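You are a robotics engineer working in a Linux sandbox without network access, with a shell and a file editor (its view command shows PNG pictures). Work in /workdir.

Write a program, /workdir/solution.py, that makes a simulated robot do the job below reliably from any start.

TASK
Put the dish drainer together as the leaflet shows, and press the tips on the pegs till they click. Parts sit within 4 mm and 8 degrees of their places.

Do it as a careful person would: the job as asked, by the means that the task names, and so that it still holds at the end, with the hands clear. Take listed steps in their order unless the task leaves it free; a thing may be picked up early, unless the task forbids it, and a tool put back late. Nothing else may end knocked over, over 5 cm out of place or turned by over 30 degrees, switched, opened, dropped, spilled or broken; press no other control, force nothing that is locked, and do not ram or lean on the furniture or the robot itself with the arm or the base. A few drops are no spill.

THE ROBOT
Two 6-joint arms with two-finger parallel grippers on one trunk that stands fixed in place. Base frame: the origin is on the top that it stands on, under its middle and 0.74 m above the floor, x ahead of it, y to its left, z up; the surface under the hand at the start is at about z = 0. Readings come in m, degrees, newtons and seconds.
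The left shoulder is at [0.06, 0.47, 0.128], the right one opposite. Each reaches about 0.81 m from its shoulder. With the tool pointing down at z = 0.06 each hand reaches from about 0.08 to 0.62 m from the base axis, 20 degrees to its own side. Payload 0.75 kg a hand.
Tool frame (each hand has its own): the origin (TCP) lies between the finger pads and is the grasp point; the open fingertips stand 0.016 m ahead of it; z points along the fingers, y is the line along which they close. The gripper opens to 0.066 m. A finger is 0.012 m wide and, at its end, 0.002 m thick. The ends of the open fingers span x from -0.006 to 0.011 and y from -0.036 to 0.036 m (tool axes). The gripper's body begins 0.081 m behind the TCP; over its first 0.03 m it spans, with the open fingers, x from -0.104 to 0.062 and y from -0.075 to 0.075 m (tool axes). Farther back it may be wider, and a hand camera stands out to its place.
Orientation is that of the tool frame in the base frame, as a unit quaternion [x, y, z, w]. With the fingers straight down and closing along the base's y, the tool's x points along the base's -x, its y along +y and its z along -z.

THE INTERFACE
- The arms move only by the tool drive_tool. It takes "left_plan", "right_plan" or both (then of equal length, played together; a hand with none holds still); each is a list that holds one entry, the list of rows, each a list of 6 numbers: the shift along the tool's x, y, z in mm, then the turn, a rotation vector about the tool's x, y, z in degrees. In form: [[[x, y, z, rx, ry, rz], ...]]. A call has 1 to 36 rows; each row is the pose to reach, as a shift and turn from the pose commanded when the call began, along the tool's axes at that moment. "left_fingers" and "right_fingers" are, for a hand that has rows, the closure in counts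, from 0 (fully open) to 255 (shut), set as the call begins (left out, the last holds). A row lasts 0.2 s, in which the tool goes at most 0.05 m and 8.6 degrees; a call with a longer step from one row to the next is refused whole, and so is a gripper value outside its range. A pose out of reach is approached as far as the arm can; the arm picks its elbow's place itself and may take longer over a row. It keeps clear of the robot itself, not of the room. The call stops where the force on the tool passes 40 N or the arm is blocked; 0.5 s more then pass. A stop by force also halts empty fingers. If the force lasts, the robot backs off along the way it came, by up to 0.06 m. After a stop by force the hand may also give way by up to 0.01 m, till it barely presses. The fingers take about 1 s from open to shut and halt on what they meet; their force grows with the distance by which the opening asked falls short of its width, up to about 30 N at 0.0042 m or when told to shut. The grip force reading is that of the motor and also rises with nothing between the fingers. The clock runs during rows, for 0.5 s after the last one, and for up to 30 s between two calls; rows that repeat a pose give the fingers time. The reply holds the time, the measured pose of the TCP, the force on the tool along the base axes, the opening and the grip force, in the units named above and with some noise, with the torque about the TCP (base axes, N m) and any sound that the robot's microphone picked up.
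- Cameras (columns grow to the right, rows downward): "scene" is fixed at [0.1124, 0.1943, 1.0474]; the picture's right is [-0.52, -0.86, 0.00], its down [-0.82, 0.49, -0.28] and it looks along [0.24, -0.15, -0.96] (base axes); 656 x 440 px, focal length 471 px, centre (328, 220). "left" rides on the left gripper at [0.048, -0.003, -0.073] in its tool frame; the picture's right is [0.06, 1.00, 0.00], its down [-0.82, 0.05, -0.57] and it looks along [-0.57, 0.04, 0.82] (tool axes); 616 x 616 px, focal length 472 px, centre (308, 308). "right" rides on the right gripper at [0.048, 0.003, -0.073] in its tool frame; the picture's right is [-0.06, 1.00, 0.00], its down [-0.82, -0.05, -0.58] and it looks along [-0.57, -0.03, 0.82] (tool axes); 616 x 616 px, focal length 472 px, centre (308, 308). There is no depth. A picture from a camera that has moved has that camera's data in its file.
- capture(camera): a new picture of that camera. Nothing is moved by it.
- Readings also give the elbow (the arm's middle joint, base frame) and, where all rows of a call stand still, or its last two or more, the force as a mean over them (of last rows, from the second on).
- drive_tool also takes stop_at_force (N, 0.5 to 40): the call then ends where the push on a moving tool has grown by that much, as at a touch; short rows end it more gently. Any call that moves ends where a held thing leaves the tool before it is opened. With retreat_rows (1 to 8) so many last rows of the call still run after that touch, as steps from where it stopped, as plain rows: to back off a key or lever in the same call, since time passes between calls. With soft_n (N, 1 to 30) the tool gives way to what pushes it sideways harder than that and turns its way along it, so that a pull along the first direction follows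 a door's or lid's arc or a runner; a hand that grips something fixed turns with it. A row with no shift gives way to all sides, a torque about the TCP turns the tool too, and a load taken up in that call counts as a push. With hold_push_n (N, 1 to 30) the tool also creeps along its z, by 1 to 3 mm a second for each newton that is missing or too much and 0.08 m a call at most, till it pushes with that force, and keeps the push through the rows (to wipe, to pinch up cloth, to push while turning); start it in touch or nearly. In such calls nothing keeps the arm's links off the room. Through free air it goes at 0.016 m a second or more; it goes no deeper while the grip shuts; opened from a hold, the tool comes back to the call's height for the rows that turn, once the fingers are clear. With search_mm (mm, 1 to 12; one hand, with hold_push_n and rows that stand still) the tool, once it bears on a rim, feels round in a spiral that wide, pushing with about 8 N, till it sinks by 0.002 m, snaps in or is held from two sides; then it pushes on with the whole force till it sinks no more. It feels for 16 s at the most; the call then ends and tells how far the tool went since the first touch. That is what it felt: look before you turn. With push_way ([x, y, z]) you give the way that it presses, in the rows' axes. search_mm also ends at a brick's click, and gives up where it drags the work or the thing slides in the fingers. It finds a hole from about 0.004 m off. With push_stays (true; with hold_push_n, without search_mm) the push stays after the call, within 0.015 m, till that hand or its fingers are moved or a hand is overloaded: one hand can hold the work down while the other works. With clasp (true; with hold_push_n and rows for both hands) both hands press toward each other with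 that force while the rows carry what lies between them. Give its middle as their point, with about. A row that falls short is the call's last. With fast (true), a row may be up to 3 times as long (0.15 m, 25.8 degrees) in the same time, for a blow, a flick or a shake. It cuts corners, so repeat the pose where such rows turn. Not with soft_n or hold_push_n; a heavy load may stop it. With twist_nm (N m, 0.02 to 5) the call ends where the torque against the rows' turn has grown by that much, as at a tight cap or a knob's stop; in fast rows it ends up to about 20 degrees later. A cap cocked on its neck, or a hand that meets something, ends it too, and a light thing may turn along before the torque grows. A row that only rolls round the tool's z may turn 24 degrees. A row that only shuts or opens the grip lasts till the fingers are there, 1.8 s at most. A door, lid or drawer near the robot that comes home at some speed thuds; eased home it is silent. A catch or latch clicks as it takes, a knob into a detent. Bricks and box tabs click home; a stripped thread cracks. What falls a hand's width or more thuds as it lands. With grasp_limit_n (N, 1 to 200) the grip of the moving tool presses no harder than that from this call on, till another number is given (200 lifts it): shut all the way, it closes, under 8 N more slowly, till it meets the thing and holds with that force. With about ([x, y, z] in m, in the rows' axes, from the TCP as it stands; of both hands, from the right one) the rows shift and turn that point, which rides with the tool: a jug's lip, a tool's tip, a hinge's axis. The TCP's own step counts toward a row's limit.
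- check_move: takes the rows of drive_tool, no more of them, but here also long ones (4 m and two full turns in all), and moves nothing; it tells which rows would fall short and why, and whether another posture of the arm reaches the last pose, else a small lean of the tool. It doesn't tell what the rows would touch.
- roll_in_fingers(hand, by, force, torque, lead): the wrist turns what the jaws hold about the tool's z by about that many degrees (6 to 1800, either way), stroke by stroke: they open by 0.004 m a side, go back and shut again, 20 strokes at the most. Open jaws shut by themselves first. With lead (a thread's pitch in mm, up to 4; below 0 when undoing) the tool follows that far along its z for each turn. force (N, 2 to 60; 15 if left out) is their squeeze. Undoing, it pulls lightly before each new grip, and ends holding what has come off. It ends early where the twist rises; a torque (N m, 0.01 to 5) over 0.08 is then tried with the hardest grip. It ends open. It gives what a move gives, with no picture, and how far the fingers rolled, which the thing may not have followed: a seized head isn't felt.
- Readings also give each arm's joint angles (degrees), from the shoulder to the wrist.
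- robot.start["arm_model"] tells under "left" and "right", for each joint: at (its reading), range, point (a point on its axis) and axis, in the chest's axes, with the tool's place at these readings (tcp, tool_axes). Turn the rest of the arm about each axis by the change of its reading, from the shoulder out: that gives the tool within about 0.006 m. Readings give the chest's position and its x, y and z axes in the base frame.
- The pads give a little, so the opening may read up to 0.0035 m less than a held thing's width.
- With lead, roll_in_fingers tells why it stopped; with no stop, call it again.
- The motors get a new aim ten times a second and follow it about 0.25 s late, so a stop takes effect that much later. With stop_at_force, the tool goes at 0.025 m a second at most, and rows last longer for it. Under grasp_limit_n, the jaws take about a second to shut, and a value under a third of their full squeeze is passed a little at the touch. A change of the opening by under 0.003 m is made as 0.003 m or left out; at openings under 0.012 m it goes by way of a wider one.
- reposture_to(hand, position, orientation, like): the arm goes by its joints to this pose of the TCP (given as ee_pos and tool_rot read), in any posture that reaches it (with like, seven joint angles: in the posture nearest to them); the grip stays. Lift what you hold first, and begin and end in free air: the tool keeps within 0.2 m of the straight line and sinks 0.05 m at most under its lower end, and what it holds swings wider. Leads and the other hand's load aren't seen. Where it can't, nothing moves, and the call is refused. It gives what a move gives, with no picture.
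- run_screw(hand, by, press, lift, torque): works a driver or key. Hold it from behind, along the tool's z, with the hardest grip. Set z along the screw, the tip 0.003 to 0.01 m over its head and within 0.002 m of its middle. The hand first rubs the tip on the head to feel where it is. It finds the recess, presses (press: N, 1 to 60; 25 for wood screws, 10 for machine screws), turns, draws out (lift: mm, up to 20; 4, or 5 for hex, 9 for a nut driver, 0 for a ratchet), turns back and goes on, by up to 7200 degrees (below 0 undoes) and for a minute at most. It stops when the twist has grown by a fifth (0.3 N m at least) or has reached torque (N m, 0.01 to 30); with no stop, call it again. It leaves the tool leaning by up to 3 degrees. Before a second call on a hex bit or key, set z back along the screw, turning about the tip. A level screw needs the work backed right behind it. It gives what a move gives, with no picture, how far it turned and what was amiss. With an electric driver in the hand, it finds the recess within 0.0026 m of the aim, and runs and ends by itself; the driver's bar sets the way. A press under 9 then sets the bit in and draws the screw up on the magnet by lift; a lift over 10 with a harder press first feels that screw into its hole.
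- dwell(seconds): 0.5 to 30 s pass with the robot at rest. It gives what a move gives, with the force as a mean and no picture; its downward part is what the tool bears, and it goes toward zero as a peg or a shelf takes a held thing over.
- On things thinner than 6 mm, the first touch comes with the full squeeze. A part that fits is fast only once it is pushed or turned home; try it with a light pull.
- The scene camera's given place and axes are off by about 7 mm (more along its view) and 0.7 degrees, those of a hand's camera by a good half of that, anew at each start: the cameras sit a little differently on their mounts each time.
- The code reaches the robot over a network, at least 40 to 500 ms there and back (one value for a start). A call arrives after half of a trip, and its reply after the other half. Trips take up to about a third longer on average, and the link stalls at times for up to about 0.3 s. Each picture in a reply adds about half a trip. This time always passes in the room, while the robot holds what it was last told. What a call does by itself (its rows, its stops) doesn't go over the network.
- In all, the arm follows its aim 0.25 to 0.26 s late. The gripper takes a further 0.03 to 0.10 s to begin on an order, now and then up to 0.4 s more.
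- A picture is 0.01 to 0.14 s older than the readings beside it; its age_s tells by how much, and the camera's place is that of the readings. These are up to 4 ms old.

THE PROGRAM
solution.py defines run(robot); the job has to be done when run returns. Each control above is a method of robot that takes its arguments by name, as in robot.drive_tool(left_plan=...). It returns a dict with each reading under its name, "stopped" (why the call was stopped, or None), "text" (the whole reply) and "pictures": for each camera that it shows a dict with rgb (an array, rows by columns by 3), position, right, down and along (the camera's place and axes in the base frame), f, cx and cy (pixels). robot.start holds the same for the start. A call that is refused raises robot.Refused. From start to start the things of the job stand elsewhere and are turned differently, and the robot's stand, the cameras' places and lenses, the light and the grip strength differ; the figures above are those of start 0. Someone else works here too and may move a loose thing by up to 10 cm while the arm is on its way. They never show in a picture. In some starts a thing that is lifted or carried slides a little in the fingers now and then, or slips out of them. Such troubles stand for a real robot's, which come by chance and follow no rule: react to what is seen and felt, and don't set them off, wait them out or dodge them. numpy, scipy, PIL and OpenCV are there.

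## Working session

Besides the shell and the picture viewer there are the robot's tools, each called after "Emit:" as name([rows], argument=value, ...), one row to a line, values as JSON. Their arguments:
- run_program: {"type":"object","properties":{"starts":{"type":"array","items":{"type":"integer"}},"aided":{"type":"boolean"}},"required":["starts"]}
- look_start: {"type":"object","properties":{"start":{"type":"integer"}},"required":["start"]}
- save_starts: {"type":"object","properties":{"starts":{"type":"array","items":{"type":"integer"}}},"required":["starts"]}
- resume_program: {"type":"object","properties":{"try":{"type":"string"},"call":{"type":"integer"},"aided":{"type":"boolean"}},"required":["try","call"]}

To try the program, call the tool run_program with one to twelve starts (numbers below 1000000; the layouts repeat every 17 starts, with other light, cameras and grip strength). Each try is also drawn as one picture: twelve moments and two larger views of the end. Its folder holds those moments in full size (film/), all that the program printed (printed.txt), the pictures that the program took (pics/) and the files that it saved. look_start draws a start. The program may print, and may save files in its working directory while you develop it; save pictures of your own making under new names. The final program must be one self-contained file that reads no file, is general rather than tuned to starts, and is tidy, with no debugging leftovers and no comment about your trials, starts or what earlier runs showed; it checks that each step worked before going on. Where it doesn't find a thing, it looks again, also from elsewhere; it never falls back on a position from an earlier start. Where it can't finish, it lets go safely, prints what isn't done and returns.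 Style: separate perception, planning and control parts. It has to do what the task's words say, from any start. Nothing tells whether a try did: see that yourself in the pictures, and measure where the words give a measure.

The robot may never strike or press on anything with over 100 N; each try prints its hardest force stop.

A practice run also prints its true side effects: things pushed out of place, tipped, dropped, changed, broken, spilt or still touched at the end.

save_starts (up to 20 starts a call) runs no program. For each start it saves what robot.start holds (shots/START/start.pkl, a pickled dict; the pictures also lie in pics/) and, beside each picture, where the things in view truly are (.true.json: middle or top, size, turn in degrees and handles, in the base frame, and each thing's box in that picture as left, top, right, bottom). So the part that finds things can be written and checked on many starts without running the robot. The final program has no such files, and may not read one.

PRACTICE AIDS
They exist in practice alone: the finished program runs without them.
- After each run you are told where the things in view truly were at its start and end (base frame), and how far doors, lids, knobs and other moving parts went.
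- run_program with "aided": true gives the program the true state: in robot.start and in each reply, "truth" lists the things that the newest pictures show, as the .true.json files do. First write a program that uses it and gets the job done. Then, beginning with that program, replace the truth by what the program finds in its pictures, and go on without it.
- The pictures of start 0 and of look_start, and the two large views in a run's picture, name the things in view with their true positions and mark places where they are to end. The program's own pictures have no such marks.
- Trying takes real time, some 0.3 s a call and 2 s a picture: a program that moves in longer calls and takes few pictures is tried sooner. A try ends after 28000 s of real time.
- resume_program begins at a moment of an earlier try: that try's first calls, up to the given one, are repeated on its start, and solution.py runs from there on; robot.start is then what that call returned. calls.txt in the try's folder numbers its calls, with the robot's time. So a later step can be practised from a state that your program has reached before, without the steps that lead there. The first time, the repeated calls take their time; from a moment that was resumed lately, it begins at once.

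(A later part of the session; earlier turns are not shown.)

```bash
cd /workdir && cat src/k_handle.py src/l_job.py
```

```text
# ======================================================================================
# Control 3: taking a part, and fitting it into its seat.
# ======================================================================================

GRIP_PUSH, FULL_PUSH = 24, 40  # newtons on a tip that is held, and on one that is pressed from above


class Errand:
    """One part's way through one hand."""

    def __init__(self, crew, plan):
        self.crew, self.world, self.belief = crew, crew.world, crew.world.belief
        self.name, self.grasp, self.turned, self.seat = plan.name, plan.grasp, plan.turned, plan.seat
        self.side, self.arm, self.kind = plan.side, crew.arms[plan.side], crew.world.kinds[plan.name]
        self.earlier_clicks, self.prodded = self.world.clicks, None

    @property
    def is_loaded(self):
        return self.world.load(self.side) == self.name

    @property
    def snaps(self):
        return self.kind == 'tip' and self.seat.parent is not None

    @property
    def has_clicked(self):
        return self.snaps and self.world.clicks > self.earlier_clicks

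    @property
    def has_arrived(self):
        return (self.seat.parent is not None and self.belief.parent[self.name] == self.seat.parent
                and (self.snaps or self.seat.holds(self.world, self.name)))

    def run(self):
        if not self.has_arrived:
            if not self.is_loaded:
                self.take()
            self.carry()
            if not self.seat.aloft:
                self.put()
        if self.snaps:
            self.press_home()

    def check_grip(self):
        if self.arm.gap < EMPTY_GAP:
            raise Failed(f'the {self.name} has left the fingers')

    def withdraw(self):
        """After a setback: gets clear of what is near, with the part if it is still held."""
        arm, self.prodded = self.arm, None
        arm.planner.mishaps.append(arm.joints)
        if self.is_loaded and self.has_clicked:
            self.release()
        elif self.is_loaded:
            arm.retreat(lambda share: raised(arm.tool, share * (self.seat.depth + HOVER)))
        else:
            if EMPTY_GAP < arm.gap < self.grasp.ajar:
                arm.set_gap(self.grasp.ajar)
            arm.retreat(lambda share: arm.tool @ pose((0, 0, -share * BACK_OFF)))

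    # Taking

    def grasp_pose(self, back=0.0):
        return self.world.pose(self.name) @ self.turned @ self.grasp.tool @ pose((0, 0, -back))

    def take(self):
        """Takes the part from where it stands or lies, or from the other hand."""
        arm, world, name = self.arm, self.world, self.name
        giver, origin = world.holder(name), present_seat(world, name)
        world.haunts[name] = world.haunts.get(name, [(origin.parent, origin.local)])[:1] + [(self.seat.parent, self.seat.local)]
        if giver:
            world.claims[giver] = [self.belief.joints(giver)]
        self.approach(origin.depth)
        self.reach(lies_flat=not giver and lean_of(world.pose(name)) > 45)
        arm.set_gap(0)
        show('closed', arm, self.grasp_pose())  # dev
        if not max(EMPTY_GAP, self.grasp.width - 7 * MM) < arm.gap < self.grasp.width + 6 * MM:
            raise Missing(name)
        self.belief.attach(name, self.side, self.turned)
        self.belief.loosen(name, world.slack(name) / 6)
        if giver:
            self.crew.arms[giver].unclasp()
            self.crew.arms[giver].back_off()
            self.crew.drop_claims()
        else:
            arm.slide(raised(arm.tool, origin.depth + HOVER), 0.008)
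        self.check_grip()

    def approach(self, depth):
        """Goes before the part and looks at it once more."""
        arm, world, planned = self.arm, self.world, self.grasp_pose()
        self.crew.claim(self.side, stations(planned, depth)[::3])
        arm.set_gap(self.grasp.wide)
        if not self.crew.go(self.side, [arm.linkage.solve(self.grasp_pose(BACK_OFF))]):
            raise Failed(f'there is no free way to the {self.name}')
        root = world.chain(self.name)[0]
        self.belief.loosen(root, world.slack(root) / 4)
        if not world.see_chain(self.crew.look(self.side), self.name):
            raise Missing(self.name)
        if not is_near(self.grasp_pose(), planned, 0.015, 10):
            raise Failed(f'the {self.name} has been shifted')

    def reach(self, lies_flat):
        """Brings the open fingers round the part; for one that lies flat, down to what it lies on."""
        arm, goal = self.arm, raised(self.grasp_pose(), 0.002 * lies_flat)
        arm.slide(self.grasp_pose(0.028), 0.012)
        arm.settle(self.grasp_pose(0.028), 0.002)
        arm.slide(goal, 0.008)
        show('at', arm, goal)  # dev
        if np.linalg.norm(arm.miss(goal)) > 0.007:
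            raise Failed(f'the fingers met something on their way to the {self.name}')
        arm.settle(goal, 0.0015, tries=2)
        if lies_flat:
            arm.slide(raised(goal, -0.003), 0.002, touching=True)

    # Fitting

    @property
    def in_hand(self):
        """The part's pose in the tool: as it is held, or as it stands under the fingertips that press it."""
        return self.belief.local[self.name] if self.prodded is None else self.prodded

    @property
    def foot(self):
        return self.in_hand[:3, 3]

    def over_seat(self, height, aside=(0, 0)):
        """The tool's pose that has the part's foot this high over its seat."""
        return pose((*aside, height)) @ self.seat.pose(self.world) @ self.turned @ inverse(self.in_hand)

    @property
    def height(self):
        return self.arm.miss(self.over_seat(0), self.foot)[2]

    def carry(self):
        """Brings the part over its seat, and measures it there. It may have slid on the way."""
        for _ in range(4):
            cost, self.turned, _ = Hold(self.arm.planner, self.name).at(self.seat).best(0)
            if not np.isfinite(cost):
                raise Failed(f"the {self.name} can't be seated as it lies in the fingers")
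            hover = self.over_seat(self.seat.depth + HOVER)
            self.crew.claim(self.side, stations(self.over_seat(0), self.seat.depth)[::3])
            if not self.crew.go(self.side, [self.arm.linkage.solve(hover)]):
                raise Failed(f'there is no free way for the {self.name}')
            if self.measure(camera_moves=True):
                return
        raise Failed(f'the {self.name} keeps sliding in the fingers')

    def put(self):
        if self.seat.parent is None:
            self.lower()
        elif self.snaps:
            self.start_on_stud()
        else:
            self.enter()
            self.lower()
            self.check_foot()
            if self.kind == 'tall hoop':
                self.stand_upright()
        self.release()

    def measure(self, camera_moves):
        """Measures the part against its seat: with the other hand's camera from the side, and with its own.

        True if the tool can seat it much as planned."""
        self.check_grip()
        world, watcher, planned = self.world, other(self.side), self.over_seat(0)
        scores = {name: [] for name in world.chain(self.seat.parent) + [self.name]}
        for name in scores:
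            self.belief.loosen(name, world.slack(name) / (9 if self.belief.parent[name] else 16))
        for count, camera in enumerate((watcher, self.side) * 2):
            doubt = self.belief.expect(self.seat.parent, self.name)[1]
            if count > 1 and np.diag(doubt)[:3].max() < (0.8 * MM) ** 2:
                break
            if camera == watcher and (camera_moves or count > 1):
                shot = self.crew.view(watcher, self.name, doubt, elevations=(20, 55))
            else:
                shot = self.crew.look(camera)
            for name in scores if shot is not None else ():
                scores[name].append(world.see(shot, name))
        note('  rel sd', np.sqrt(np.diag(self.belief.expect(self.seat.parent, self.name)[1]))[:3] * 1000, scores)  # dev
        self.check_grip()
        for name, seen in scores.items():
            if self.seat.parent and not any(seen) and (0.0 in seen or name == self.name):
                raise Missing(name)
        return is_near(self.over_seat(0), planned, 0.012, 7)

    def line_up(self, attempt, tolerance):
        """Hovers just over the seat's mouth. After a miss, it measures anew."""
        if attempt or self.snaps:
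            self.arm.slide(self.over_seat(self.seat.depth + 0.008), 0.006)
            if not self.measure(camera_moves=attempt % 3 == 2):
                self.arm.slide(raised(self.arm.tool, HOVER))
                self.carry()
        hover = self.over_seat(self.seat.depth + 0.003)
        self.arm.slide(hover, 0.004)
        self.arm.settle(hover, tolerance, self.foot)
        self.check_grip()
        show('over', self.arm, self.over_seat(self.seat.depth), self.foot)  # dev
        if np.linalg.norm(self.arm.miss(hover, self.foot)) > 0.006:
            raise Failed(f"the {self.name} can't be brought over its seat")

    def enter(self):
        """Lowers the part lightly until it is felt to be in its seat's mouth."""
        rim = self.seat.depth
        for attempt in range(6):
            self.line_up(attempt, 0.0009)
            self.arm.slide(self.over_seat(rim - 0.007), 0.0025, touching=True)
            show('tap', self.arm, self.over_seat(rim), self.foot)  # dev
            if self.height > rim - 0.0038:
                self.wiggle(rim - 0.006)
            if self.height < rim - 0.0038:
                return
        raise Failed(f"the {self.name} doesn't go into its seat")

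    def wiggle(self, height):
        ring = [0.0015 * np.array([np.cos(a), np.sin(a)]) for a in np.linspace(0, 2 * np.pi, 8)]
        tools = [self.over_seat(height, aside) for aside in ring + [(0, 0)]]
        self.arm.follow(list(self.arm.linkage.solve(np.array(tools))), touching=True)
        show('wiggle', self.arm, self.over_seat(0), self.foot)  # dev

    def lower(self):
        """Goes on down in short steps, as far as the part follows."""
        while self.height > 0.0015:
            before = self.height
            target = max(before - 0.02, -0.003)
            self.arm.slide(self.over_seat(target), 0.005, touching=True)
            show('down', self.arm, self.over_seat(0), self.foot)  # dev
            if self.seat.parent and self.height > max(target + 0.005, 0.002):
                self.wiggle(max(self.height - 0.008, -0.004))
            if self.height > before - 0.001:
                break
        if self.seat.parent and self.height > 0.005:
            raise Failed(f'the {self.name} sticks on its way into its seat')

    def check_foot(self):
        """A part that has swung in the fingers may have gone down beside its seat."""
        self.measure(camera_moves=False)
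        miss = self.arm.miss(self.over_seat(0), self.foot)
        doubt = np.sqrt(np.diag(self.belief.expect(self.seat.parent, self.name)[1])[:2].max())
        show('foot', self.arm, self.over_seat(0), self.foot)  # dev
        if np.linalg.norm(miss[:2]) > 0.006 + 1.5 * doubt:
            raise Failed(f'the {self.name} has gone down beside its seat')

    def stand_upright(self):
        """A tall hoop has play in its sockets, and topples as far as that goes unless it is let go upright."""
        self.arm.settle(self.over_seat(0.001), 0.001, tries=3, touching=True)
        show('upright', self.arm, self.over_seat(0))  # dev

    def release(self):
        self.check_grip()
        self.world.set_down(self.name, self.seat.parent, self.seat.local @ self.turned)
        self.arm.unclasp()
        if self.snaps:
            self.wipe_off()
        self.arm.back_off()

    def wipe_off(self):
        """A pressed tip may cling to a finger and lift its peg. A stroke down along the peg frees it."""
        arm, world, start = self.arm, self.world, self.arm.tool
        for depth in (0.008, 0.012, 0.016):
            arm.slide(raised(start, -depth), 0.005, touching=True)
            show('wiped', arm, start)  # dev
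            arm.slide(raised(start, 0.006), 0.005, touching=True)
            if not self.has_clicked or world.see_chain(self.crew.look(self.side), self.name, GOOD_SCORE - 0.1) != 0:
                return

    # Pressing a tip home: in the grip, and if that isn't enough, from above

    def press_home(self):
        for _ in range(3):
            if not self.has_clicked:
                self.press_from_above()
        if not self.has_clicked:
            raise Failed(f"the {self.name} doesn't click")
        self.world.set_down(self.name, self.seat.parent, self.seat.local)

    def start_on_stud(self):
        rim = self.seat.depth
        for attempt in range(12):
            self.line_up(attempt, 0.0006)
            self.arm.slide(self.over_seat(rim - 0.002), 0.0017, touching=True)
            show('tap', self.arm, self.over_seat(rim), self.foot)  # dev
            if self.press(GRIP_PUSH) or self.arm.gap < self.grasp.width - 4.5 * MM:
                return
            if -0.012 < self.height < rim - 0.002:
                self.measure(camera_moves=False)
                show('seen', self.arm, self.over_seat(0), self.foot)  # dev
                if self.height < rim - 0.002 and np.linalg.norm(self.arm.miss(self.over_seat(0), self.foot)[:2]) < 0.004:
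                    return
            self.arm.slide(raised(self.arm.tool, rim + 0.003 - self.height), 0.004, touching=True)
        raise Failed(f"the {self.name} doesn't go onto its peg")

    def press_from_above(self):
        """Presses on the tip's top with the shut fingertips, the tool leaning as it did to hold it."""
        world, arm, held = self.world, self.arm, inverse(self.grasp.tool)
        self.belief.loosen(self.seat.parent, world.slack(self.seat.parent) / 2)
        self.belief.loosen(self.name, spread((0.5, 0.5, 4), 0))
        if not any([world.see_chain(self.crew.look(side), self.name) for side in SIDES]):
            raise Missing(self.name)
        up, high = held[:3, 2], max(self.belief.local[self.name][2, 3] - self.seat.local[2, 3], 0.003)
        touch = np.array([PAD_X - 4.5 * MM * np.clip(up[0] / 0.15, -1, 1), 0, FINGERTIP_Z])
        self.prodded = pose(touch - TIP_HEIGHT * MM * up, held[:3, :3])
        arm.set_gap(0)
        arm.slide(self.over_seat(high + 0.012))
        arm.settle(self.over_seat(high + 0.006), 0.001, self.foot)
        arm.slide(self.over_seat(high - 0.001), 0.002, touching=True)
        show('prod %.1f' % (high * 1000), arm, self.over_seat(0), self.foot)  # dev
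        self.press(FULL_PUSH)
        arm.slide(raised(arm.tool, 0.008), 0.004, touching=True)
        arm.slide(arm.tool @ pose((0, 0, -0.025)))
        arm.set_gap(self.grasp.wide)

    def press(self, most):
        """Pushes straight down, harder and harder while the tip goes on. True at the click."""
        arm, drift = self.arm, np.zeros(2)
        for force in range(4, most + 1, 4):
            arm.push(self.over_seat(self.height, -drift), -force * UP)
            show('press %d' % force, arm, self.over_seat(0), self.foot)  # dev
            miss = arm.miss(self.over_seat(0), self.foot)
            on_rim = force >= 12 and miss[2] > self.seat.depth - 0.002
            astray = miss[2] < -0.007 or np.linalg.norm(miss[:2]) > 0.007
            if self.has_clicked or on_rim or astray or arm.force > 34:
                break
            drift += 0.5 * miss[:2]
        arm.follow([arm.joints], touching=True)
        show('eased', arm, self.over_seat(0), self.foot)  # dev
        return self.has_clicked


# ======================================================================================
# The job: the leaflet's steps in their order, each checked before the next.
# ======================================================================================

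def on_base(x, y, rim):
    return Seat('base', pose(np.array([x, y, FLOOR_Z]) * MM), (rim - FLOOR_Z) * MM)


def leaflet_steps(world):
    """(kind, seat) for each part. Of the pegs' seats, those far from their holder come first."""
    pegs = sorted((on_base(x, y, SOCKET_Z) for x, y in PEG_SOCKETS),
                  key=lambda seat: -np.linalg.norm((seat.pose(world) - world.pose('peg holder'))[:3, 3]))
    return [*zip(['tall hoop'] * 2 + ['low hoop'] * 2, [on_base(x, 0, SOCKET_Z) for x in HOOP_SOCKETS]),
            ('cup', on_base(*CUP_FRAME, FRAME_Z)),
            ('divider', Seat('cup', pose((0, 0, 3 * MM)), DEPTHS['cup'] * MM)),
            *[('peg', seat) for seat in pegs],
            *[('tip', Seat(peg, pose((0, 0, 108 * MM)), DEPTHS['peg'] * MM)) for peg in world.of_kind('peg')]]


class Job:
    """fitted: for each part that is in, the number of its step. errand: the latest transfer of the part under way."""

    def __init__(self, robot):
        self.world = World(robot)
        self.crew = Crew(robot, self.world)
        self.scout = Scout(self.crew)
        self.planners = [arm.planner for arm in self.crew.arms.values()]
        self.fitted, self.errand = {}, None

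    def do(self):
        if 'low hoop' not in self.world.kinds.values():  # dev
            self.insist(3, self.scout.survey)
        steps = leaflet_steps(self.world)
        for _ in range(3):
            for number, (kind, seat) in enumerate(steps):
                if number not in self.fitted.values():
                    checkpoint(self)  # dev
                    self.insist(10, self.advance, kind, seat)
                    self.fitted[self.errand.name], self.errand = number, None
                    for planner in self.planners:
                        planner.mishaps.clear()
            self.insist(3, self.audit)
            if len(self.fitted) == len(steps):
                return
        raise Failed("some parts don't stay in their seats")

    def insist(self, tries, work, *arguments):
        """Repeats a piece of work until it says that it is done, recovering from each setback."""
        trouble = None
        for _ in range(tries):
            try:
                if trouble:
                    self.recover(trouble)
                trouble = None
                if work(*arguments):
                    return
            except Failed as failure:
                trouble = failure
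                print(f'Setback: {trouble}.')
                note('SETBACK', ROB[0].n, trouble)  # dev
            finally:
                self.crew.drop_claims()
        raise trouble or Failed("a part doesn't come to sit in its seat")

    def recover(self, trouble):
        """Gets the hand clear, and what is known up to date."""
        self.crew.feel()
        if self.errand:
            self.errand.withdraw()
        if isinstance(trouble, Missing):
            self.scout.trace(trouble.name)

    def advance(self, kind, seat):
        """One transfer toward filling a seat. True if a part then sits in it."""
        self.scout.review()
        if not (self.errand and self.errand.has_arrived):
            names = [self.errand.name] if self.errand else [name for name in self.world.of_kind(kind)
                                                            if name not in self.fitted]
            plan = plan_transfer(self.planners, names, seat)
            if plan is None:
                raise Failed(f'no hand can bring the {kind} to its place')
            note('=====', plan.name, plan.side, 'to', plan.seat.parent or ('aloft' if plan.seat.aloft else 'table'), 'pitch %.0f cost %.1f' % (180 - lean_of(plan.grasp.tool), plan.cost))  # dev
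            self.errand = Errand(self.crew, plan)
        self.errand.run()
        return self.errand.seat is seat and (self.errand.has_clicked or self.scout.inspect(self.errand.name, seat))

    def audit(self):
        """Looks over the whole drainer once more. A tip that has clicked stays on its peg."""
        for name in self.scout.absent([name for name in self.fitted if self.world.kinds[name] != 'tip']):
            del self.fitted[name]
            self.world.lose(name)
        return True

    def put_away(self):
        """Sets down what a hand still holds, and parks the arms."""
        for side, arm in self.crew.arms.items():
            if self.world.load(side):
                self.errand = Errand(self.crew, plan_setting_down(arm.planner))
                self.errand.run()
                self.crew.drop_claims()
        for side in SIDES:
            self.crew.park(side)
        return True

    def undone(self):
        return [name for name, kind in self.world.kinds.items() if kind in GRASPS and name not in self.fitted]


def run(robot):
    job = Job(robot)
    for work in (job.do, lambda: job.insist(3, job.put_away)):
        try:
            work()
        except Failed as trouble:
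            print(f'Given up: {trouble}.')
    print(f"Not fitted: {', '.join(job.undone())}." if job.undone() else 'The drainer is put together.')
```

```bash
cd /workdir && cat dev/harness.py dev/drops.py dev/pd.py dev/lib.py dev/see.py dev/lg.sh dev/st.py dev/ed.py
```

```text
# ---------------------------------------------------------------- dev harness
import pickle, time, sys, traceback, os
np.set_printoptions(precision=2, suppress=True, linewidth=220)
LOGF = open('log.txt', 'w')
T0 = time.time()
def note(*a):
    print(*a, file=LOGF, flush=True)
log = note
CALLS, MOVES, SEEN, META, ROB = [], [], [], [], []
class Counted:
    def __init__(s, robot, n=0): s.robot, s.n, s.start, s.Refused, s.truth, s.t = robot, n, robot.start, robot.Refused, robot.start.get('truth'), 0
    def __getattr__(s, k):
        if k.startswith('__'): raise AttributeError(k)
        f = getattr(s.robot, k)
        def g(**kw):
            s.n += 1
            try: r = f(**kw)
            except s.Refused as e: log('   REFUSED', s.n, k, e); raise
            if r.get('truth'): s.truth = r['truth']
            s.t = r.get('t', s.t)
            extra = [l for l in r['text'].split('\n') if l and not l.startswith(('left_', 'right_', 'chest', 't:', 'left joints', 'right joints', 'head pan'))]
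            if k == 'capture' and 'heard' in r['text']: log('   call', s.n, k, extra)
            if k != 'capture' and (extra or r.get('stopped')): log('   call', s.n, k, r.get('stopped'), extra)
            return r
        return g
_call = Arm.call
def call(self, control, **a):
    try: _call(self, control, **a)
    finally:
        r, s = self.reply, self.side
        CALLS.append((ROB[0].n, s, r['t'], self.aim_is_sure, self.aim.copy(), self.world.belief.angles[s].copy(), r[s + '_force'], r[s + '_ft_torque'], r[s + '_finger_gap'], self.world.load(s), r[s + '_joint angles']))
Arm.call = call
_locate = locate
QUIET = [0]
def locate(shot, shape, expected, covariance, covers=(), *a, **k):
    m = _locate(shot, shape, expected, covariance, covers, *a, **k)
    if QUIET[0] or not hasattr(shot, 'number'): return m
    names = {id(v): n for n, v in SHAPES.items()}
    d = step_of(inverse(expected) @ m.M)
    if m.seen > 0: log('     pic', shot.number, shot.camera, names.get(id(shape), 'tip'), 'score %.2f seen %.0f share %.2f strain %.1f' % (m.score, m.seen, m.share, m.strain), d[:3] * 1000, np.degrees(d[3:]))
    SEEN.append((shot.number, names.get(id(shape), 'tip'), expected, covariance, m.M, m.score, [(names.get(id(c)), T) for c, T in covers if id(c) in names]))
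    return m
_sightings = sightings
def sightings(world, shot, rest, *a, **k):
    QUIET[0] += 1
    try: out = _sightings(world, shot, rest, *a, **k)
    finally: QUIET[0] -= 1
    out.sort(key=lambda item: -item[0].score * min(1.0, item[0].share / 0.6))
    log('     search', shot.number, shot.camera, rest.kind, round(lean_of(rest.pose)), ' '.join('%.2f/%.2f(%.0f,%.0f,%.0f|%.0f,%.0f)' % (m.score, m.share, *apply(T, SHAPES[rest.kind].middle) * 1000, yaw_of(T), lean_of(T)) for m, T in out[:3]))
    return out
_develop = World.develop
NPIC = [0]
def develop(self, camera, picture):
    shot = _develop(self, camera, picture); NPIC[0] += 1; shot.number = NPIC[0]
    cv2.imwrite('s%03d.png' % shot.number, shot.rgb[..., ::-1])
    META.append((shot.number, {k: v for k, v in picture.items() if k != 'rgb'}, camera, cv2.imencode('.png', shot.blocked)[1], self.pose('picture'), ROB[0].n, ROB[0].truth, {n: (self.kinds[n], self.pose(n)) for n in self.known()}, {s: (self.belief.joints(s), self.gaps[s]) for s in SIDES}))
    return shot
World.develop = develop
def flush():
    pickle.dump((META, SEEN), open('seen.pkl', 'wb')); pickle.dump((MOVES, CALLS), open('moves.pkl', 'wb'))
def show(tag, arm, goal, point=(0, 0, 0)):
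    log(' ', tag, 'c%d t%.0f' % (ROB[0].n, arm.reply['t']), 'miss', (apply(arm.tool, point) - apply(goal, point)) * 1000, np.degrees(turn_vector(arm.tool[:3, :3] @ goal[:3, :3].T)).round(1), 'F', arm.reply[arm.side + '_force'], 'gap', arm.reply[arm.side + '_finger_gap'])
def checkpoint(job):
    w = job.world; n = ROB[0].n
    if job.errand: return
    state = dict(start={k: v for k, v in ROB[0].start.items()}, n=n,
                 belief={k: v for k, v in vars(w.belief).items() if k != 'linkages'},
                 world={k: v for k, v in vars(w).items() if k not in ('linkages', 'belief')},
                 arms={s: {k: v for k, v in vars(a).items() if k not in ('robot', 'world', 'linkage', 'planner')} for s, a in job.crew.arms.items()},
                 fitted=dict(job.fitted))
    pickle.dump(state, open('ck%d.pkl' % n, 'wb')); log('CHECKPOINT', n, 'real %.0f' % (time.time() - T0), 'sim %.0f' % ROB[0].t); flush()
def make_job(robot):
    robot = Counted(robot); ROB[:] = [robot]
    if robot.start.get('t', 1) == 0 and 'arm_model' in robot.start: return Job(robot)
    state = pickle.load(open(open('/workdir/dev/resume.txt').read().strip(), 'rb'))
    robot.start, robot.n = state['start'], state['n']
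    job = Job(robot); vars(job.world.belief).update(state['belief']); vars(job.world).update(state['world'])
    for s, a in job.crew.arms.items(): vars(a).update(state['arms'][s])
    job.__dict__.update(state.get('job', {}))
    job.fitted = state['fitted']
    return job
def run(robot):
    job = make_job(robot)
    try:
        for work in (job.do, lambda: job.insist(3, job.put_away)):
            try: work()
            except Failed as trouble: print('Given up:', trouble); log('NOT FINISHED', trouble)
        if job.undone(): print('Not fitted:', job.undone())
    except SystemExit: log('EXIT')
    except Exception: log(traceback.format_exc()); raise
    finally:
        log('END real %.0f sim %.0f calls %d pics %d' % (time.time() - T0, ROB[0].t, ROB[0].n, NPIC[0])); flush()

# ---------------------------------------------------------------- dev: forced drops
RNG = np.random.default_rng()
DROPPED = {}
_send = Arm.send
def send(self, aims, **options):
    name = self.world.load(self.side)
    if name and name not in DROPPED: DROPPED[name] = None if RNG.random() > P_DROP.get(self.world.kinds[name], 0) else int(RNG.random() > 0.3)
    if name and DROPPED[name] is not None and not options and len(aims) > 3:
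        if DROPPED[name] == 0:
            DROPPED[name] = None
            k = RNG.integers(1, len(aims) - 2)
            _send(self, aims[:k]); log('DROP', name, 'call', ROB[0].n, (self.world.middle(name) * 1000).round())
            _send(self, aims[k:], **{f'{self.side}_fingers': int(max(0, 255 * (1 - (self.gap + 0.012) / FULL_GAP)))})
            return self.set_gap(0)
        DROPPED[name] -= 1
    _send(self, aims, **options)
Arm.send = send
_find = Scout.find
def find(self, names):
    _find(self, names)
    for name in names:
        if name in self.world.haunts: log('TRUTH', [(t['name'], t['centre'], t.get('yaw')) for t in ROB[0].truth or () if np.linalg.norm(np.array(t['centre']) - self.world.middle(name)) < 0.03])
Scout.find = find
def do(self):
    if 'low hoop' not in self.world.kinds.values(): self.insist(3, self.scout.survey)
    for number, (kind, seat) in enumerate(leaflet_steps(self.world)):
        if number in self.fitted.values(): continue
        checkpoint(self)
        try: self.insist(6, self.advance, kind, seat)
        except Failed as f:
            log('NOT DONE', kind, f)
            if self.errand is None: continue
            if self.errand.is_loaded: self.errand.arm.set_gap(FULL_GAP); self.world.lose(self.errand.name)
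            if self.errand.name in self.world.lost: self.world.lost.remove(self.errand.name); self.world.belief.put(self.errand.name, None, pose((0, 0, -1)), spread(1, 1))
        self.fitted[self.errand.name], self.errand = number, None
        for planner in self.planners: planner.mishaps.clear()
Job.do = do
P_DROP = {'tall hoop': .5, 'low hoop': .5, 'cup': .7, 'divider': .7, 'peg': .4, 'tip': .5}
import glob,os
os.environ.setdefault('OMP_NUM_THREADS','1')
from u import *
for _f in sorted(glob.glob('/workdir/src/*.py')): exec(compile(open(_f).read(),_f,'exec'))
def overlay(shot,items,k=1,gam=.7,covers=()):
    im=cv2.resize((255*(shot.rgb/255.)**gam).astype('u1'),None,fx=k,fy=k,interpolation=cv2.INTER_CUBIC)
    for j,(shape,M) in enumerate(items):
        e=Edges(shot,shape,M,[it for i,it in enumerate(items) if i!=j]+list(covers),1200)
        for u,v in (shot.project(apply(M,e.points))+.5)*k-.5: cv2.circle(im,(int(round(u)),int(round(v))),0 if k<2 else 1,[(255,0,0),(0,160,255),(255,0,255),(255,255,0)][j%4],-1)
    return im
def readT(r,s): return pose(r[s+'_ee_pos'],Rot.from_quat(r[s+'_tool_rot']).as_matrix())
KIND = {'drainer base': 'base', 'tall plate hoop': 'tall hoop', 'low plate hoop': 'low hoop', 'glass peg': 'peg', 'cutlery cup': 'cup', 'cup divider': 'divider', 'peg tip': 'tip', 'peg holder': 'peg holder', 'hoop holder': 'hoop holder', 'drainer leaflet': 'leaflet'}
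def truth(s):
    out=[]
    for cam in ('scene','left','right'):
        for t in json.load(open(f'/workdir/shots/{s}/pics/000_{cam}.true.json'))['things']:
            if not any(o['name']==t['name'] and o['centre']==t['centre'] for o in out): out.append(t)
    return out
class Fake:
    def __init__(s,n): s.start=pickle.load(open(f'/workdir/shots/{n}/start.pkl','rb'))
def trueworld(s):
    job=Job(Dummy(Fake(s).start)); world=job.world; n=0
    things=truth(s)
    if s==12: things=things+[dict(name='hoop holder',centre=[.286,.331],yaw=-77),dict(name='peg holder',centre=[.434,-.251],yaw=-92)]
    for t in things:
        k = KIND.get(t['name']); T = upright(*t['centre'][:2], t['yaw'])
        if k in ('base', 'hoop holder', 'peg holder', 'cup', 'leaflet'): world.add(k, k, None, T, flat_spread(1, .5))
        if k == 'tip': n += 1; world.add('tip %d' % n, k, None, T, flat_spread(1, 0))
    world.lost.clear(); world.kinds.update({'hoop 1':'low hoop','hoop 3':'low hoop'})
    for side in SIDES: world.belief.angles[side]=np.radians([0,-100,85,0,90,0])
    return job
def note(*a): print(*a)
class Dummy:
    Refused=RuntimeError
    def __init__(s,start): s.start=start
def loadck(path):
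    state=pickle.load(open(glob.glob('/workdir/runs/'+path)[0],'rb'))
    job=Job(Dummy(state['start'])); vars(job.world.belief).update(state['belief']); vars(job.world).update(state['world'])
    job.fitted=state['fitted']
    return job
# see.py RUN pics... [-k scale] [-c kind] [-n] : overlays of fitted poses -> v/a.png
import sys
from lib import *
def runpath(r): return sorted(glob.glob(f'/workdir/runs/{r}*'))[0]
def getshot(run,meta):
    n,p,cam,blk,T=meta[:5]
    S=Shot(dict(p,rgb=cv2.imread(f'{run}/s{n:03d}.png')[...,::-1].copy())); S.blocked=cv2.imdecode(blk,0); S.camera=cam; S.number=n; S.T=T
    return S
if __name__=='__main__':
    a=sys.argv[1:]; opt={}
    for f in ('-k','-c','-cols','-w'):
        if f in a: i=a.index(f); opt[f]=a[i+1]; del a[i:i+2]
    plain='-n' in a; a=[x for x in a if x!='-n']
    run=runpath(a[0]); META,SEEN=pickle.load(open(run+'/seen.pkl','rb')); M={m[0]:m for m in META}; ims=[]
    for n in map(int,a[1:]):
        S=getshot(run,M[n]); its={}
        for s in SEEN:
            if s[0]==n: its[(s[1],tuple(s[2][:3,3].round(2)))]=s
        its=list(its.values()); k=float(opt.get('-k',1))
        c=[s for s in its if s[1]==opt.get('-c')]
        if c:
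            uv=S.project(apply(c[-1][4],SHAPES[c[-1][1]].vertices)); mid=(uv.min(0)+uv.max(0))/2; h=max(40,(uv.max(0)-uv.min(0)).max()*.65); W=int(opt.get('-w',400)); k=W/(2*h)
        im=overlay(S,[] if plain else [(SHAPES[s[1]],s[4]) for s in its],k,.7) if k>=1 else cv2.resize(overlay(S,[] if plain else [(SHAPES[s[1]],s[4]) for s in its],1,.7),None,fx=k,fy=k,interpolation=cv2.INTER_AREA)
        if c: im=cv2.warpAffine(im,np.array([[1,0,W/2-mid[0]*k],[0,1,W/2-mid[1]*k]]).round(),(W,W))
        cv2.putText(im,str(n),(3,14),0,.5,(255,255,0),1); ims.append(im)
    save(grid(ims,int(opt.get('-cols',3))))
#!/bin/bash
# lg.sh RUN [regex]: compact view of a run's log
grep -E "${2:-^(=====|SETBACK|final|NOT|END|EXIT|LOOK|DROP|FOUND|TRUTH|Trace|   call|   REF)}" /workdir/runs/$1*/log.txt -h | sed -E 's/ t[0-9]+ miss//; s/ gap 0.0/ g/; s/([0-9]\.[0-9]{2})[0-9]{3,}/\1/g; s/np.float64//g; s/  +/ /g; s/\[ /[/g; s/ \]/]/g' | cut -c1-${3:-170}
import sys,re,glob,collections,numpy as np
rows=collections.defaultdict(list)
for f in sorted(sum([glob.glob(f'/workdir/runs/{r}*/log.txt') for r in sys.argv[1:]],[])):
    cur=None
    for l in open(f):
        if l.startswith('====='):
            w=l.split(); cur=dict(run=f.split('/')[-2],taps=0,wig=0,prod=0,sb=0); rows[w[1]].append(cur)
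        elif cur is not None:
            if l.startswith('  tap'): cur['taps']+=1
            if l.startswith('  wiggle'): cur['wig']+=1
            if l.startswith('  prod'): cur['prod']+=1
            if l.startswith('SETBACK'): cur['sb']+=1
for k,v in rows.items():
    print(k,len(v),'trouble:',' '.join('%s(t%d w%d p%d s%d)'%(c['run'].replace('start',''),c['taps'],c['wig'],c['prod'],c['sb']) for c in v if c['taps']!=1 or c['wig'] or c['prod'] or c['sb']))
import glob
def sub(p,a,b):
    p=glob.glob(f'/workdir/src/{p}*')[0] if '/' not in p else '/workdir/'+p
    s=open(p).read()
    if s.count(a)!=1: print('!!! NO UNIQUE MATCH',p,s.count(a),a[:70]); return
    open(p,'w').write(s.replace(a,b))
```

```bash
cd /workdir && cat dev/p5.py dev/u.py; ls runs | tail -8; dev/lg.sh 028_start1 | head -70
```

```text
from lib import *
import sys,time
def play(job,kind,seat,names=None):
    w=job.world; out=[]; names=names or [n for n in w.of_kind(kind) if n not in job.fitted]
    for leg in range(4):
        p=plan_transfer(job.planners,names,seat)
        if p is None: out.append('NONE'); break
        names=[p.name]; out.append('%s%.1f'%(p.side[0],p.cost)+('' if p.seat is seat else '^' if p.seat.aloft else '_'))
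        if p.seat.aloft:
            w.belief.angles[p.side]=p.posture-w.belief.offsets[p.side]; w.gaps[p.side]=p.grasp.width; w.add(p.name,kind,p.side,inverse(p.grasp.tool),spread(.4,.4))
        else: w.add(p.name,kind,p.seat.parent,p.seat.local,spread(.4,.4))
        if p.seat is seat: break
    w.add(names[0],kind,seat.parent,seat.local,spread(.4,.4)); job.fitted[names[0]]=1
    for side in SIDES: w.belief.angles[side]=np.radians([0,-100,85,0,90,0]); w.gaps[side]=.066
    return ''.join(out)
if __name__=='__main__':
  for s in map(int,sys.argv[2:]):
    job=trueworld(s); w=job.world; t=time.time(); w.belief.local['base']=pose(eval(sys.argv[1]))@w.belief.local['base']
    print(s,' '.join(play(job,kind,seat) for kind,seat in leaflet_steps(w)),'%.0fs'%(time.time()-t),flush=True)
import numpy as np, cv2, json, glob, pickle
from scipy.spatial.transform import Rotation as Rot
np.set_printoptions(precision=4, suppress=True, linewidth=200)
def load(path):
    d=json.load(open(path[:-4]+'.json'))
    d={k:(np.array(v) if isinstance(v,list) else v) for k,v in d.items()}
    d['rgb']=cv2.imread(path)[...,::-1].copy()
    return d
def camT(p):
    T=np.eye(4); T[:3,:3]=Rot.from_matrix(np.c_[p['right'],p['down'],p['along']]).as_matrix(); T[:3,3]=p['position']; return T
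def flat(x,y,yaw,z=0):
    T=np.eye(4); T[:3,:3]=Rot.from_euler('z',yaw,degrees=True).as_matrix(); T[:3,3]=x,y,z; return T
def proj(p,M,P):
    Q=P@M[:3,:3].T+M[:3,3]
    return np.stack([p['cx']+p['f']*Q[...,0]/Q[...,2],p['cy']+p['f']*Q[...,1]/Q[...,2]],-1)
def rectify(p,M,z,xr,yr,res):
    X,Y=np.meshgrid(np.arange(xr[0],xr[1],res),np.arange(yr[1],yr[0],-res))
    uv=proj(p,M,np.stack([X,Y,X*0+z],-1)).astype('f4')
    return cv2.remap(p['rgb'],uv[...,0],uv[...,1],cv2.INTER_CUBIC)
def save(im,name='a'):
    cv2.imwrite(f'/workdir/v/{name}.png',im[...,::-1] if im.ndim==3 else im)
def grid(ims,cols):
    h=max(i.shape[0] for i in ims); w=max(i.shape[1] for i in ims)
    W=np.zeros((h*((len(ims)+cols-1)//cols),w*min(cols,len(ims)),3),'u1')
    for k,i in enumerate(ims):
        if i.ndim==2: i=np.dstack([i]*3)
        W[k//cols*h:k//cols*h+i.shape[0],k%cols*w:k%cols*w+i.shape[1]]=i
    return W
027_start22
027_start24
027_start25
027_start26
027_start27
027_start28
028_start1
028_start2
FOUND []
FOUND []
===== hoop 3 left to base pitch 12 cost 0.1
final hoop 3 [0.70, 0.63] 0.2 mm 0.1 deg
===== hoop 1 left to base pitch 0 cost 0.0
final hoop 1 [0.79, 0.51] 0.3 mm 0.6 deg
===== hoop 4 left to base pitch 12 cost 0.2
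DROP hoop 4 call 157 [251. 175. 282.]
 call 158 drive_tool None ['heard: thud']
SETBACK 159 the hoop 4 has left the fingers
FOUND [('hoop 4', array([216., -51., 51.]), 26)]
TRUTH []
===== hoop 4 right to base pitch 28 cost 0.5
SETBACK 181 the hoop 4 isn't where it was
FOUND [('hoop 4', array([134., -3., 22.]), 12)]
TRUTH []
===== hoop 4 left to base pitch 12 cost 0.4
SETBACK 212 the hoop 4 has been shifted
SETBACK 214 no hand can bring the low hoop to its place
SETBACK 216 no hand can bring the low hoop to its place
SETBACK 218 no hand can bring the low hoop to its place
NOT DONE low hoop no hand can bring the low hoop to its place
===== hoop 2 left to base pitch 0 cost 0.0
DROP hoop 2 call 228 [462. 294. 239.]
 call 229 drive_tool None ['heard: thud']
SETBACK 231 the hoop 2 has left the fingers
FOUND [('hoop 2', array([208., -38., 30.]), 25)]
TRUTH []
===== hoop 2 right to base pitch 18 cost 0.3
SETBACK 260 the hoop 2 isn't where it was
===== hoop 2 left to base pitch 12 cost 0.2
SETBACK 271 the hoop 2 isn't where it was
===== hoop 2 right to base pitch 12 cost 0.2
SETBACK 283 the hoop 2 has been shifted
===== hoop 2 left to base pitch 12 cost 0.2
SETBACK 295 the hoop 2 isn't where it was
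===== hoop 2 right to base pitch 18 cost 0.5
SETBACK 314 the hoop 2 isn't where it was
NOT DONE low hoop the hoop 2 isn't where it was
===== cup right to table pitch 135 cost 2.7
===== cup left to base pitch 50 cost 1.6
SETBACK 338 the cup isn't where it was
===== cup left to base pitch 40 cost 1.7
SETBACK 348 the cup isn't where it was
===== cup left to base pitch 50 cost 1.8
final cup [0.30, 0.43] 0.3 mm 0.9 deg
===== divider right to cup pitch 40 cost 1.4
DROP divider call 388 [554. -238. 446.]
 call 389 drive_tool None ['heard: thud']
SETBACK 391 the divider has left the fingers
FOUND [('divider', array([618., -234., -1.]), 90)]
TRUTH [('cup divider', [0.621, -0.224, 0.002], 72.0)]
SETBACK 417 no hand can bring the divider to its place
SETBACK 422 no hand can bring the divider to its place
SETBACK 424 no hand can bring the divider to its place
SETBACK 426 no hand can bring the divider to its place
SETBACK 428 no hand can bring the divider to its place
NOT DONE divider no hand can bring the divider to its place
===== peg 3 right to base pitch 30 cost 0.6
final peg 3 [0.64, 0.69] 0.5 mm 0.2 deg
===== peg 2 right to base pitch 30 cost 0.6
final peg 2 [0.69, 0.70] 0.7 mm 0.4 deg
===== peg 1 right to base pitch 10 cost 0.1
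final peg 1 [0.73, 0.65] 0.5 mm 0.5 deg
===== tip 1 right to peg 1 pitch 0 cost 2.8
DROP tip 1 call 532 [199. 28. 142.]
 call 539 drive_tool None ['heard: snap']
===== tip 3 right to peg 2 pitch 30 cost 4.1
DROP tip 3 call 554 [407. -117. 15.]
SETBACK 556 the tip 3 has left the fingers
```

View /workdir/start0/pics/000_scene.png

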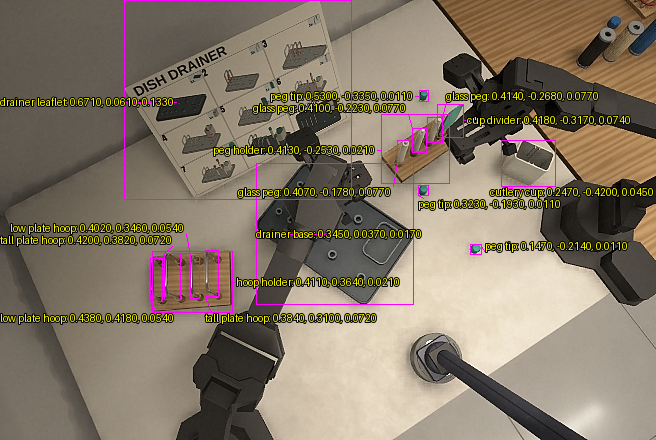

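```bash
cd /workdir/dev && (python p5.py "(0,0,0)" 0 1 2 3 4 5 6 7 8 > /tmp/pa.txt & python p5.py "(0,0,0)" 9 10 11 12 13 14 15 16 > /tmp/pb.txt; wait); cat /tmp/pa.txt /tmp/pb.txt
```

```text
0 l0.1 l0.1 l0.2 l0.0 r0.0 r0.1 r0.1 r0.3 r0.1 r2.9 r3.3 r2.9 4s
1 l0.1 l0.0 l0.2 l0.0 r0.1 r1.8 r0.6 r0.6 r0.1 r2.8 r4.0 r4.0 3s
2 l0.0 l0.0 l0.2 l0.0 r1.5 r4.3 r0.6 r0.1 r0.3 r3.4 r2.9 r4.0 3s
3 l0.0 l0.0 l0.2 l0.0 r0.1 r0.1 r0.0 r0.0 r0.1 r2.8 r2.5 r2.5 4s
4 l0.8 l0.6 l0.2 l0.1 r1.8 r0.7 r0.6 r0.0 r0.1 r2.9 r3.1 r4.0 4s
5 l0.3 l0.2 l0.3 l0.1 r0.1 r0.1 r0.0 r0.0 r0.0 r2.5 r2.5 r3.4 3s
6 l0.2 l0.2 l0.2 l0.0 r0.1 r1.5 r0.7 r0.6 r0.1 r2.9 r3.9 r4.4 4s
7 l0.0 l0.0 l0.3 l0.0 r0.1 r0.2 r0.0 r0.1 r0.0 r2.9 r2.5 r3.3 5s
8 l0.0 l0.0 l0.2 l0.0 r0.0 r0.1 r0.1 r0.3 r0.0 r2.5 r3.4 r3.1 3s
9 l0.0 l0.0 l0.2 l0.0 r0.4 r1.3 r0.1 r0.0 r0.1 r2.5 r2.9 r3.1 5s
10 l1.3 l0.7 l0.4 l0.2 r0.7 r0.4 r0.0 r0.3 r0.0 l2.5 r2.6 r3.4 4s
11 l0.0 l0.0 l0.2 l0.0 r0.3 r5.0 r0.3 r0.0 r0.0 r2.5 r3.0 l3.0 5s
12 l0.7 l0.4 l0.2 l0.2 r5.1 r2.4 r2.6 r0.6 r1.1 r5.8 r4.5 r4.0 2s
13 l0.0 l0.0 l0.3 l0.0 r0.0 r0.1 r0.0 r0.1 r0.0 r2.6 r2.5 r2.9 6s
14 l0.0 l0.0 l0.2 l0.2 r1.7 r2.8 r0.4 r0.3 r0.1 r2.9 r3.6 r4.1 4s
15 l1.1 l0.7 l0.6 l0.2 r0.1_l0.0 r2.8 r3.6 r0.6 r1.1 l3.4 r4.0 l7.6 18s
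16 l0.0 l0.0 l0.2 l0.0 r0.0 r0.0 r0.0 r0.0 r0.0 r2.5 r2.5 l2.9 5s
```

```bash
cd /workdir && awk '/===== cup right/,/final cup/' runs/028_start1/log.txt | cut -c1-190 | head -70; cat runs/028_start1/../027_start22/printed.txt
```

```text
===== cup right to table pitch 135 cost 2.7
     pic 104 right cup score 0.61 seen 833 share 0.95 strain 14.2 [0.14 2.2  7.31] [ 0.38 -0.5  -0.24]
  at c322 t711 miss [-0.28 -0.04  0.17] [-0.   0.2  0.2] F [7.8, 5.6, -3.3] gap 0.066
  closed c324 t714 miss [-0.32 -0.54 -1.93] [-0.2 -0.  -0.1] F [1.7, 2.8, 3.3] gap 0.0512
     pic 105 left cup score 0.29 seen 1865 share 0.98 strain 15.9 [ 1.96 -5.33 -3.58] [-1.58  0.58  0.68]
     pic 105 left cup score 0.33 seen 1882 share 0.98 strain 19.7 [ 2.36 -5.44 -3.18] [-0.59  0.55  0.72]
     pic 106 right cup score 0.71 seen 752 share 0.92 strain 15.6 [0.64 1.01 0.56] [ 0.87 -0.2   0.17]
  rel sd [0.73 0.65 0.75] {'cup': [0.29429154938473967, 0.7089041313222437]}
  down c332 t732 miss [ 0.27  0.99 -0.71] [ 0.1  0.  -0. ] F [1.1, 0.2, 7.5] gap 0.0512
     pic 107 scene base score 0.57 seen 1323 share 0.42 strain 0.9 [-2.12 -0.38 -0.11] [-0.05  0.09 -0.16]
     pic 107 scene leaflet score 0.45 seen 3301 share 1.00 strain 6.3 [0.61 3.43 5.22] [ 0.35  0.15 -0.73]
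     pic 107 scene hoop holder score 0.60 seen 838 share 1.00 strain 2.0 [-0.27 -3.81  1.03] [-0.08 -0.08 -0.37]
     pic 107 scene peg holder score 0.69 seen 250 share 0.33 strain 0.5 [0.73 1.5  0.48] [ 0.03 -0.01 -0.29]
     pic 107 scene cup score 0.68 seen 80 share 0.45 strain 1.4 [-0.85 -2.23 -3.89] [2.22 0.52 1.1 ]
     pic 107 scene tip score 0.54 seen 45 share 1.00 strain 0.3 [ 0.55 -0.1   0.13] [-0.01 -0.01  0.01]
     pic 107 scene low hoop score 0.01 seen 28 share 0.24 strain 0.0 [ 0. -0.  0.] [-0. -0.  0.]
     pic 107 scene low hoop score 0.76 seen 68 share 0.59 strain 0.3 [-0.91  1.01 -0.37] [ 2.05  0.05 -0.15]
===== cup left to base pitch 50 cost 1.6
     pic 108 left cup score 0.22 seen 3407 share 1.00 strain 1.9 [ 0.19  1.71 -0.2 ] [ 0.8  -0.32 -0.21]
     pic 108 left cup score 0.21 seen 3407 share 0.99 strain 0.3 [ 0.27  1.84 -0.61] [ 0.4  -0.41 -0.12]
SETBACK 338 the cup isn't where it was
     pic 109 right cup score 0.69 seen 821 share 1.00 strain 1.0 [-1.02  0.05 -5.2 ] [-0.26 -0.23 -0.43]
  check cup [0.6901529983052395]
     pic 110 scene base score 0.52 seen 1538 share 0.63 strain 1.1 [-1.74 -0.38  0.27] [-0.02  0.   -0.2 ]
     pic 110 scene leaflet score 0.45 seen 3300 share 1.00 strain 6.3 [0.55 3.39 5.23] [ 0.34  0.15 -0.73]
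     pic 110 scene hoop holder score 0.60 seen 835 share 1.00 strain 2.1 [-0.27 -3.86  1.01] [-0.08 -0.08 -0.39]
     pic 110 scene peg holder score 0.71 seen 288 share 0.40 strain 0.5 [0.73 1.78 0.58] [ 0.04 -0.03 -0.09]
     pic 110 scene cup score 0.56 seen 90 share 0.48 strain 0.3 [ 0.07 -0.81 -0.91] [-0.04 -0.01  0.21]
     pic 110 scene tip score 0.54 seen 45 share 1.00 strain 0.3 [ 0.51 -0.09  0.11] [-0.01 -0.01  0.01]
     pic 110 scene tip score 0.53 seen 48 share 1.00 strain 0.4 [ 1.06 -0.11  0.21] [-0.01 -0.03  0.01]
===== cup left to base pitch 40 cost 1.7
     pic 111 left cup score 0.21 seen 2966 share 0.91 strain 17.2 [1.8  1.95 8.61] [-0.26  0.2   0.3 ]
     pic 111 left cup score 0.21 seen 3020 share 0.91 strain 6.0 [1.86 1.97 8.63] [-0.25  0.16  0.3 ]
SETBACK 348 the cup isn't where it was
     pic 112 right cup score 0.75 seen 873 share 1.00 strain 0.0 [ 0.31 -0.45 -0.05] [-0.08  0.23  0.2 ]
  check cup [0.7546374478153038]
     pic 113 scene base score 0.53 seen 1690 share 0.69 strain 1.4 [-1.77 -0.38  0.22] [-0.03  0.01 -0.28]
     pic 113 scene leaflet score 0.45 seen 3300 share 1.00 strain 6.3 [0.54 3.39 5.22] [ 0.34  0.17 -0.72]
     pic 113 scene hoop holder score 0.60 seen 835 share 1.00 strain 2.1 [-0.32 -3.9   0.92] [-0.07 -0.07 -0.37]
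     pic 113 scene peg holder score 0.70 seen 428 share 0.63 strain 0.5 [0.59 1.88 0.36] [ 0.03  0.   -0.08]
     pic 113 scene cup score 0.56 seen 105 share 0.56 strain 0.2 [ 0.02 -0.76 -0.86] [-0.04  0.    0.16]
     pic 113 scene tip score 0.53 seen 45 share 1.00 strain 0.3 [ 0.49 -0.1   0.12] [-0.01 -0.01  0.01]
     pic 113 scene tip score 0.50 seen 48 share 1.00 strain 0.3 [ 0.96 -0.05  0.18] [-0.01 -0.02  0.01]
     pic 113 scene low hoop score 0.00 seen 22 share 0.23 strain 0.0 [ 0. -0.  0.] [0. 0. 0.]
===== cup left to base pitch 50 cost 1.8
     pic 114 left cup score 0.30 seen 1589 share 0.72 strain 6.3 [-1.85  1.52  3.13] [0.25 0.16 1.2 ]
     pic 114 left cup score 0.27 seen 1589 share 0.72 strain 1.7 [0.03 1.53 3.  ] [ 0.15 -0.24 -1.87]
  at c358 t776 miss [-0.88 -0.67  0.24] [ 0.3 -0.2  0.2] F [-3.9, 13.6, 1.3] gap 0.066
  closed c360 t779 miss [ 0.66  0.32 -0.94] [-0.2  0.1  0.1] F [2.1, -13.3, -0.3] gap 0.0513
     pic 115 right base score 0.67 seen 3376 share 0.32 strain 9.3 [ 0.68 -2.27  3.14] [-0.28  0.11  0.01]
     pic 115 right cup score 0.51 seen 1494 share 0.92 strain 2.8 [0.25 2.7  1.45] [-0.01 -0.1  -0.96]
     pic 116 left base score 0.41 seen 128 share 0.01 strain 8.2 [ 0.34 -2.34 -1.62] [-0.24 -0.11  0.14]
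     pic 116 left cup score 0.51 seen 813 share 0.53 strain 26.6 [-1.47 -1.69 -1.41] [0.44 0.11 0.13]
     pic 116 left cup score 0.59 seen 328 share 0.61 strain 2.1 [-1.18 -1.57  4.03] [-0.08  0.07 -0.61]
  rel sd [0.24 0.32 0.23] {'base': [0.6692063865595185, None], 'cup': [0.5147350709921755, 0.5055387537577996]}
  over c368 t796 miss [ 0.17 -0.05  2.57] [ 0.1 -0.   0.1] F [3.3, -2.7, -6.2] gap 0.0513
  tap c369 t798 miss [ 0.82  0.38 -8.3 ] [ 0.1 -0.1  0.4] F [0.1, -1.2, 4.0] gap 0.0513
  down c370 t799 miss [ 0.64 -1.08  0.63] [-0.2  0.2  0.2] F [-0.9, 0.8, 7.5] gap 0.0513
     pic 117 right base score 0.64 seen 3375 share 0.32 strain 0.9 [-0.26  0.19  0.26] [ 0.01  0.04 -0.01]
     pic 117 right cup score 0.41 seen 1332 share 0.77 strain 0.5 [ 0.7  -0.65 -0.09] [-0.8  -0.39 -0.5 ]
     pic 117 right cup score 0.42 seen 1317 share 0.78 strain 0.1 [ 0.67 -0.56 -0.01] [-0.81 -0.4  -0.46]
     pic 118 left base score 0.54 seen 357 share 0.02 strain 9.0 [ 1.05 -0.51 -1.14] [-0.21 -0.16  0.13]
     pic 118 left cup score 0.58 seen 766 share 0.54 strain 6.0 [-0.43 -0.1  -0.04] [0.28 0.1  0.23]
  rel sd [0.33 0.42 0.28] {'base': [0.6386215947882512, None], 'cup': [0.4086639105608557, 0.5848961078849466]}
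  foot c372 t799 miss [-0.65 -0.14  0.22] [ 0.4  0.3 -0. ] F [-0.9, 0.8, 7.5] gap 0.0513
     pic 119 left base score 0.61 seen 928 share 0.06 strain 21.8 [ 1.63  0.19 -1.39] [-0.18 -0.36  0.11]
     pic 119 left cup score 0.31 seen 1679 share 0.69 strain 10.1 [1.89 1.38 0.12] [ 0.93 -0.85 -0.78]
     pic 119 left cup score 0.34 seen 1604 share 0.71 strain 7.9 [2.22 2.04 0.03] [ 1.08 -1.04 -0.93]
     pic 120 right base score 0.64 seen 3353 share 0.32 strain 1.7 [0.44 0.19 0.19] [0.   0.02 0.02]
     pic 120 right cup score 0.30 seen 1344 share 0.84 strain 14.1 [-1.15 -0.6   0.13] [-0.26  0.21  0.8 ]
```

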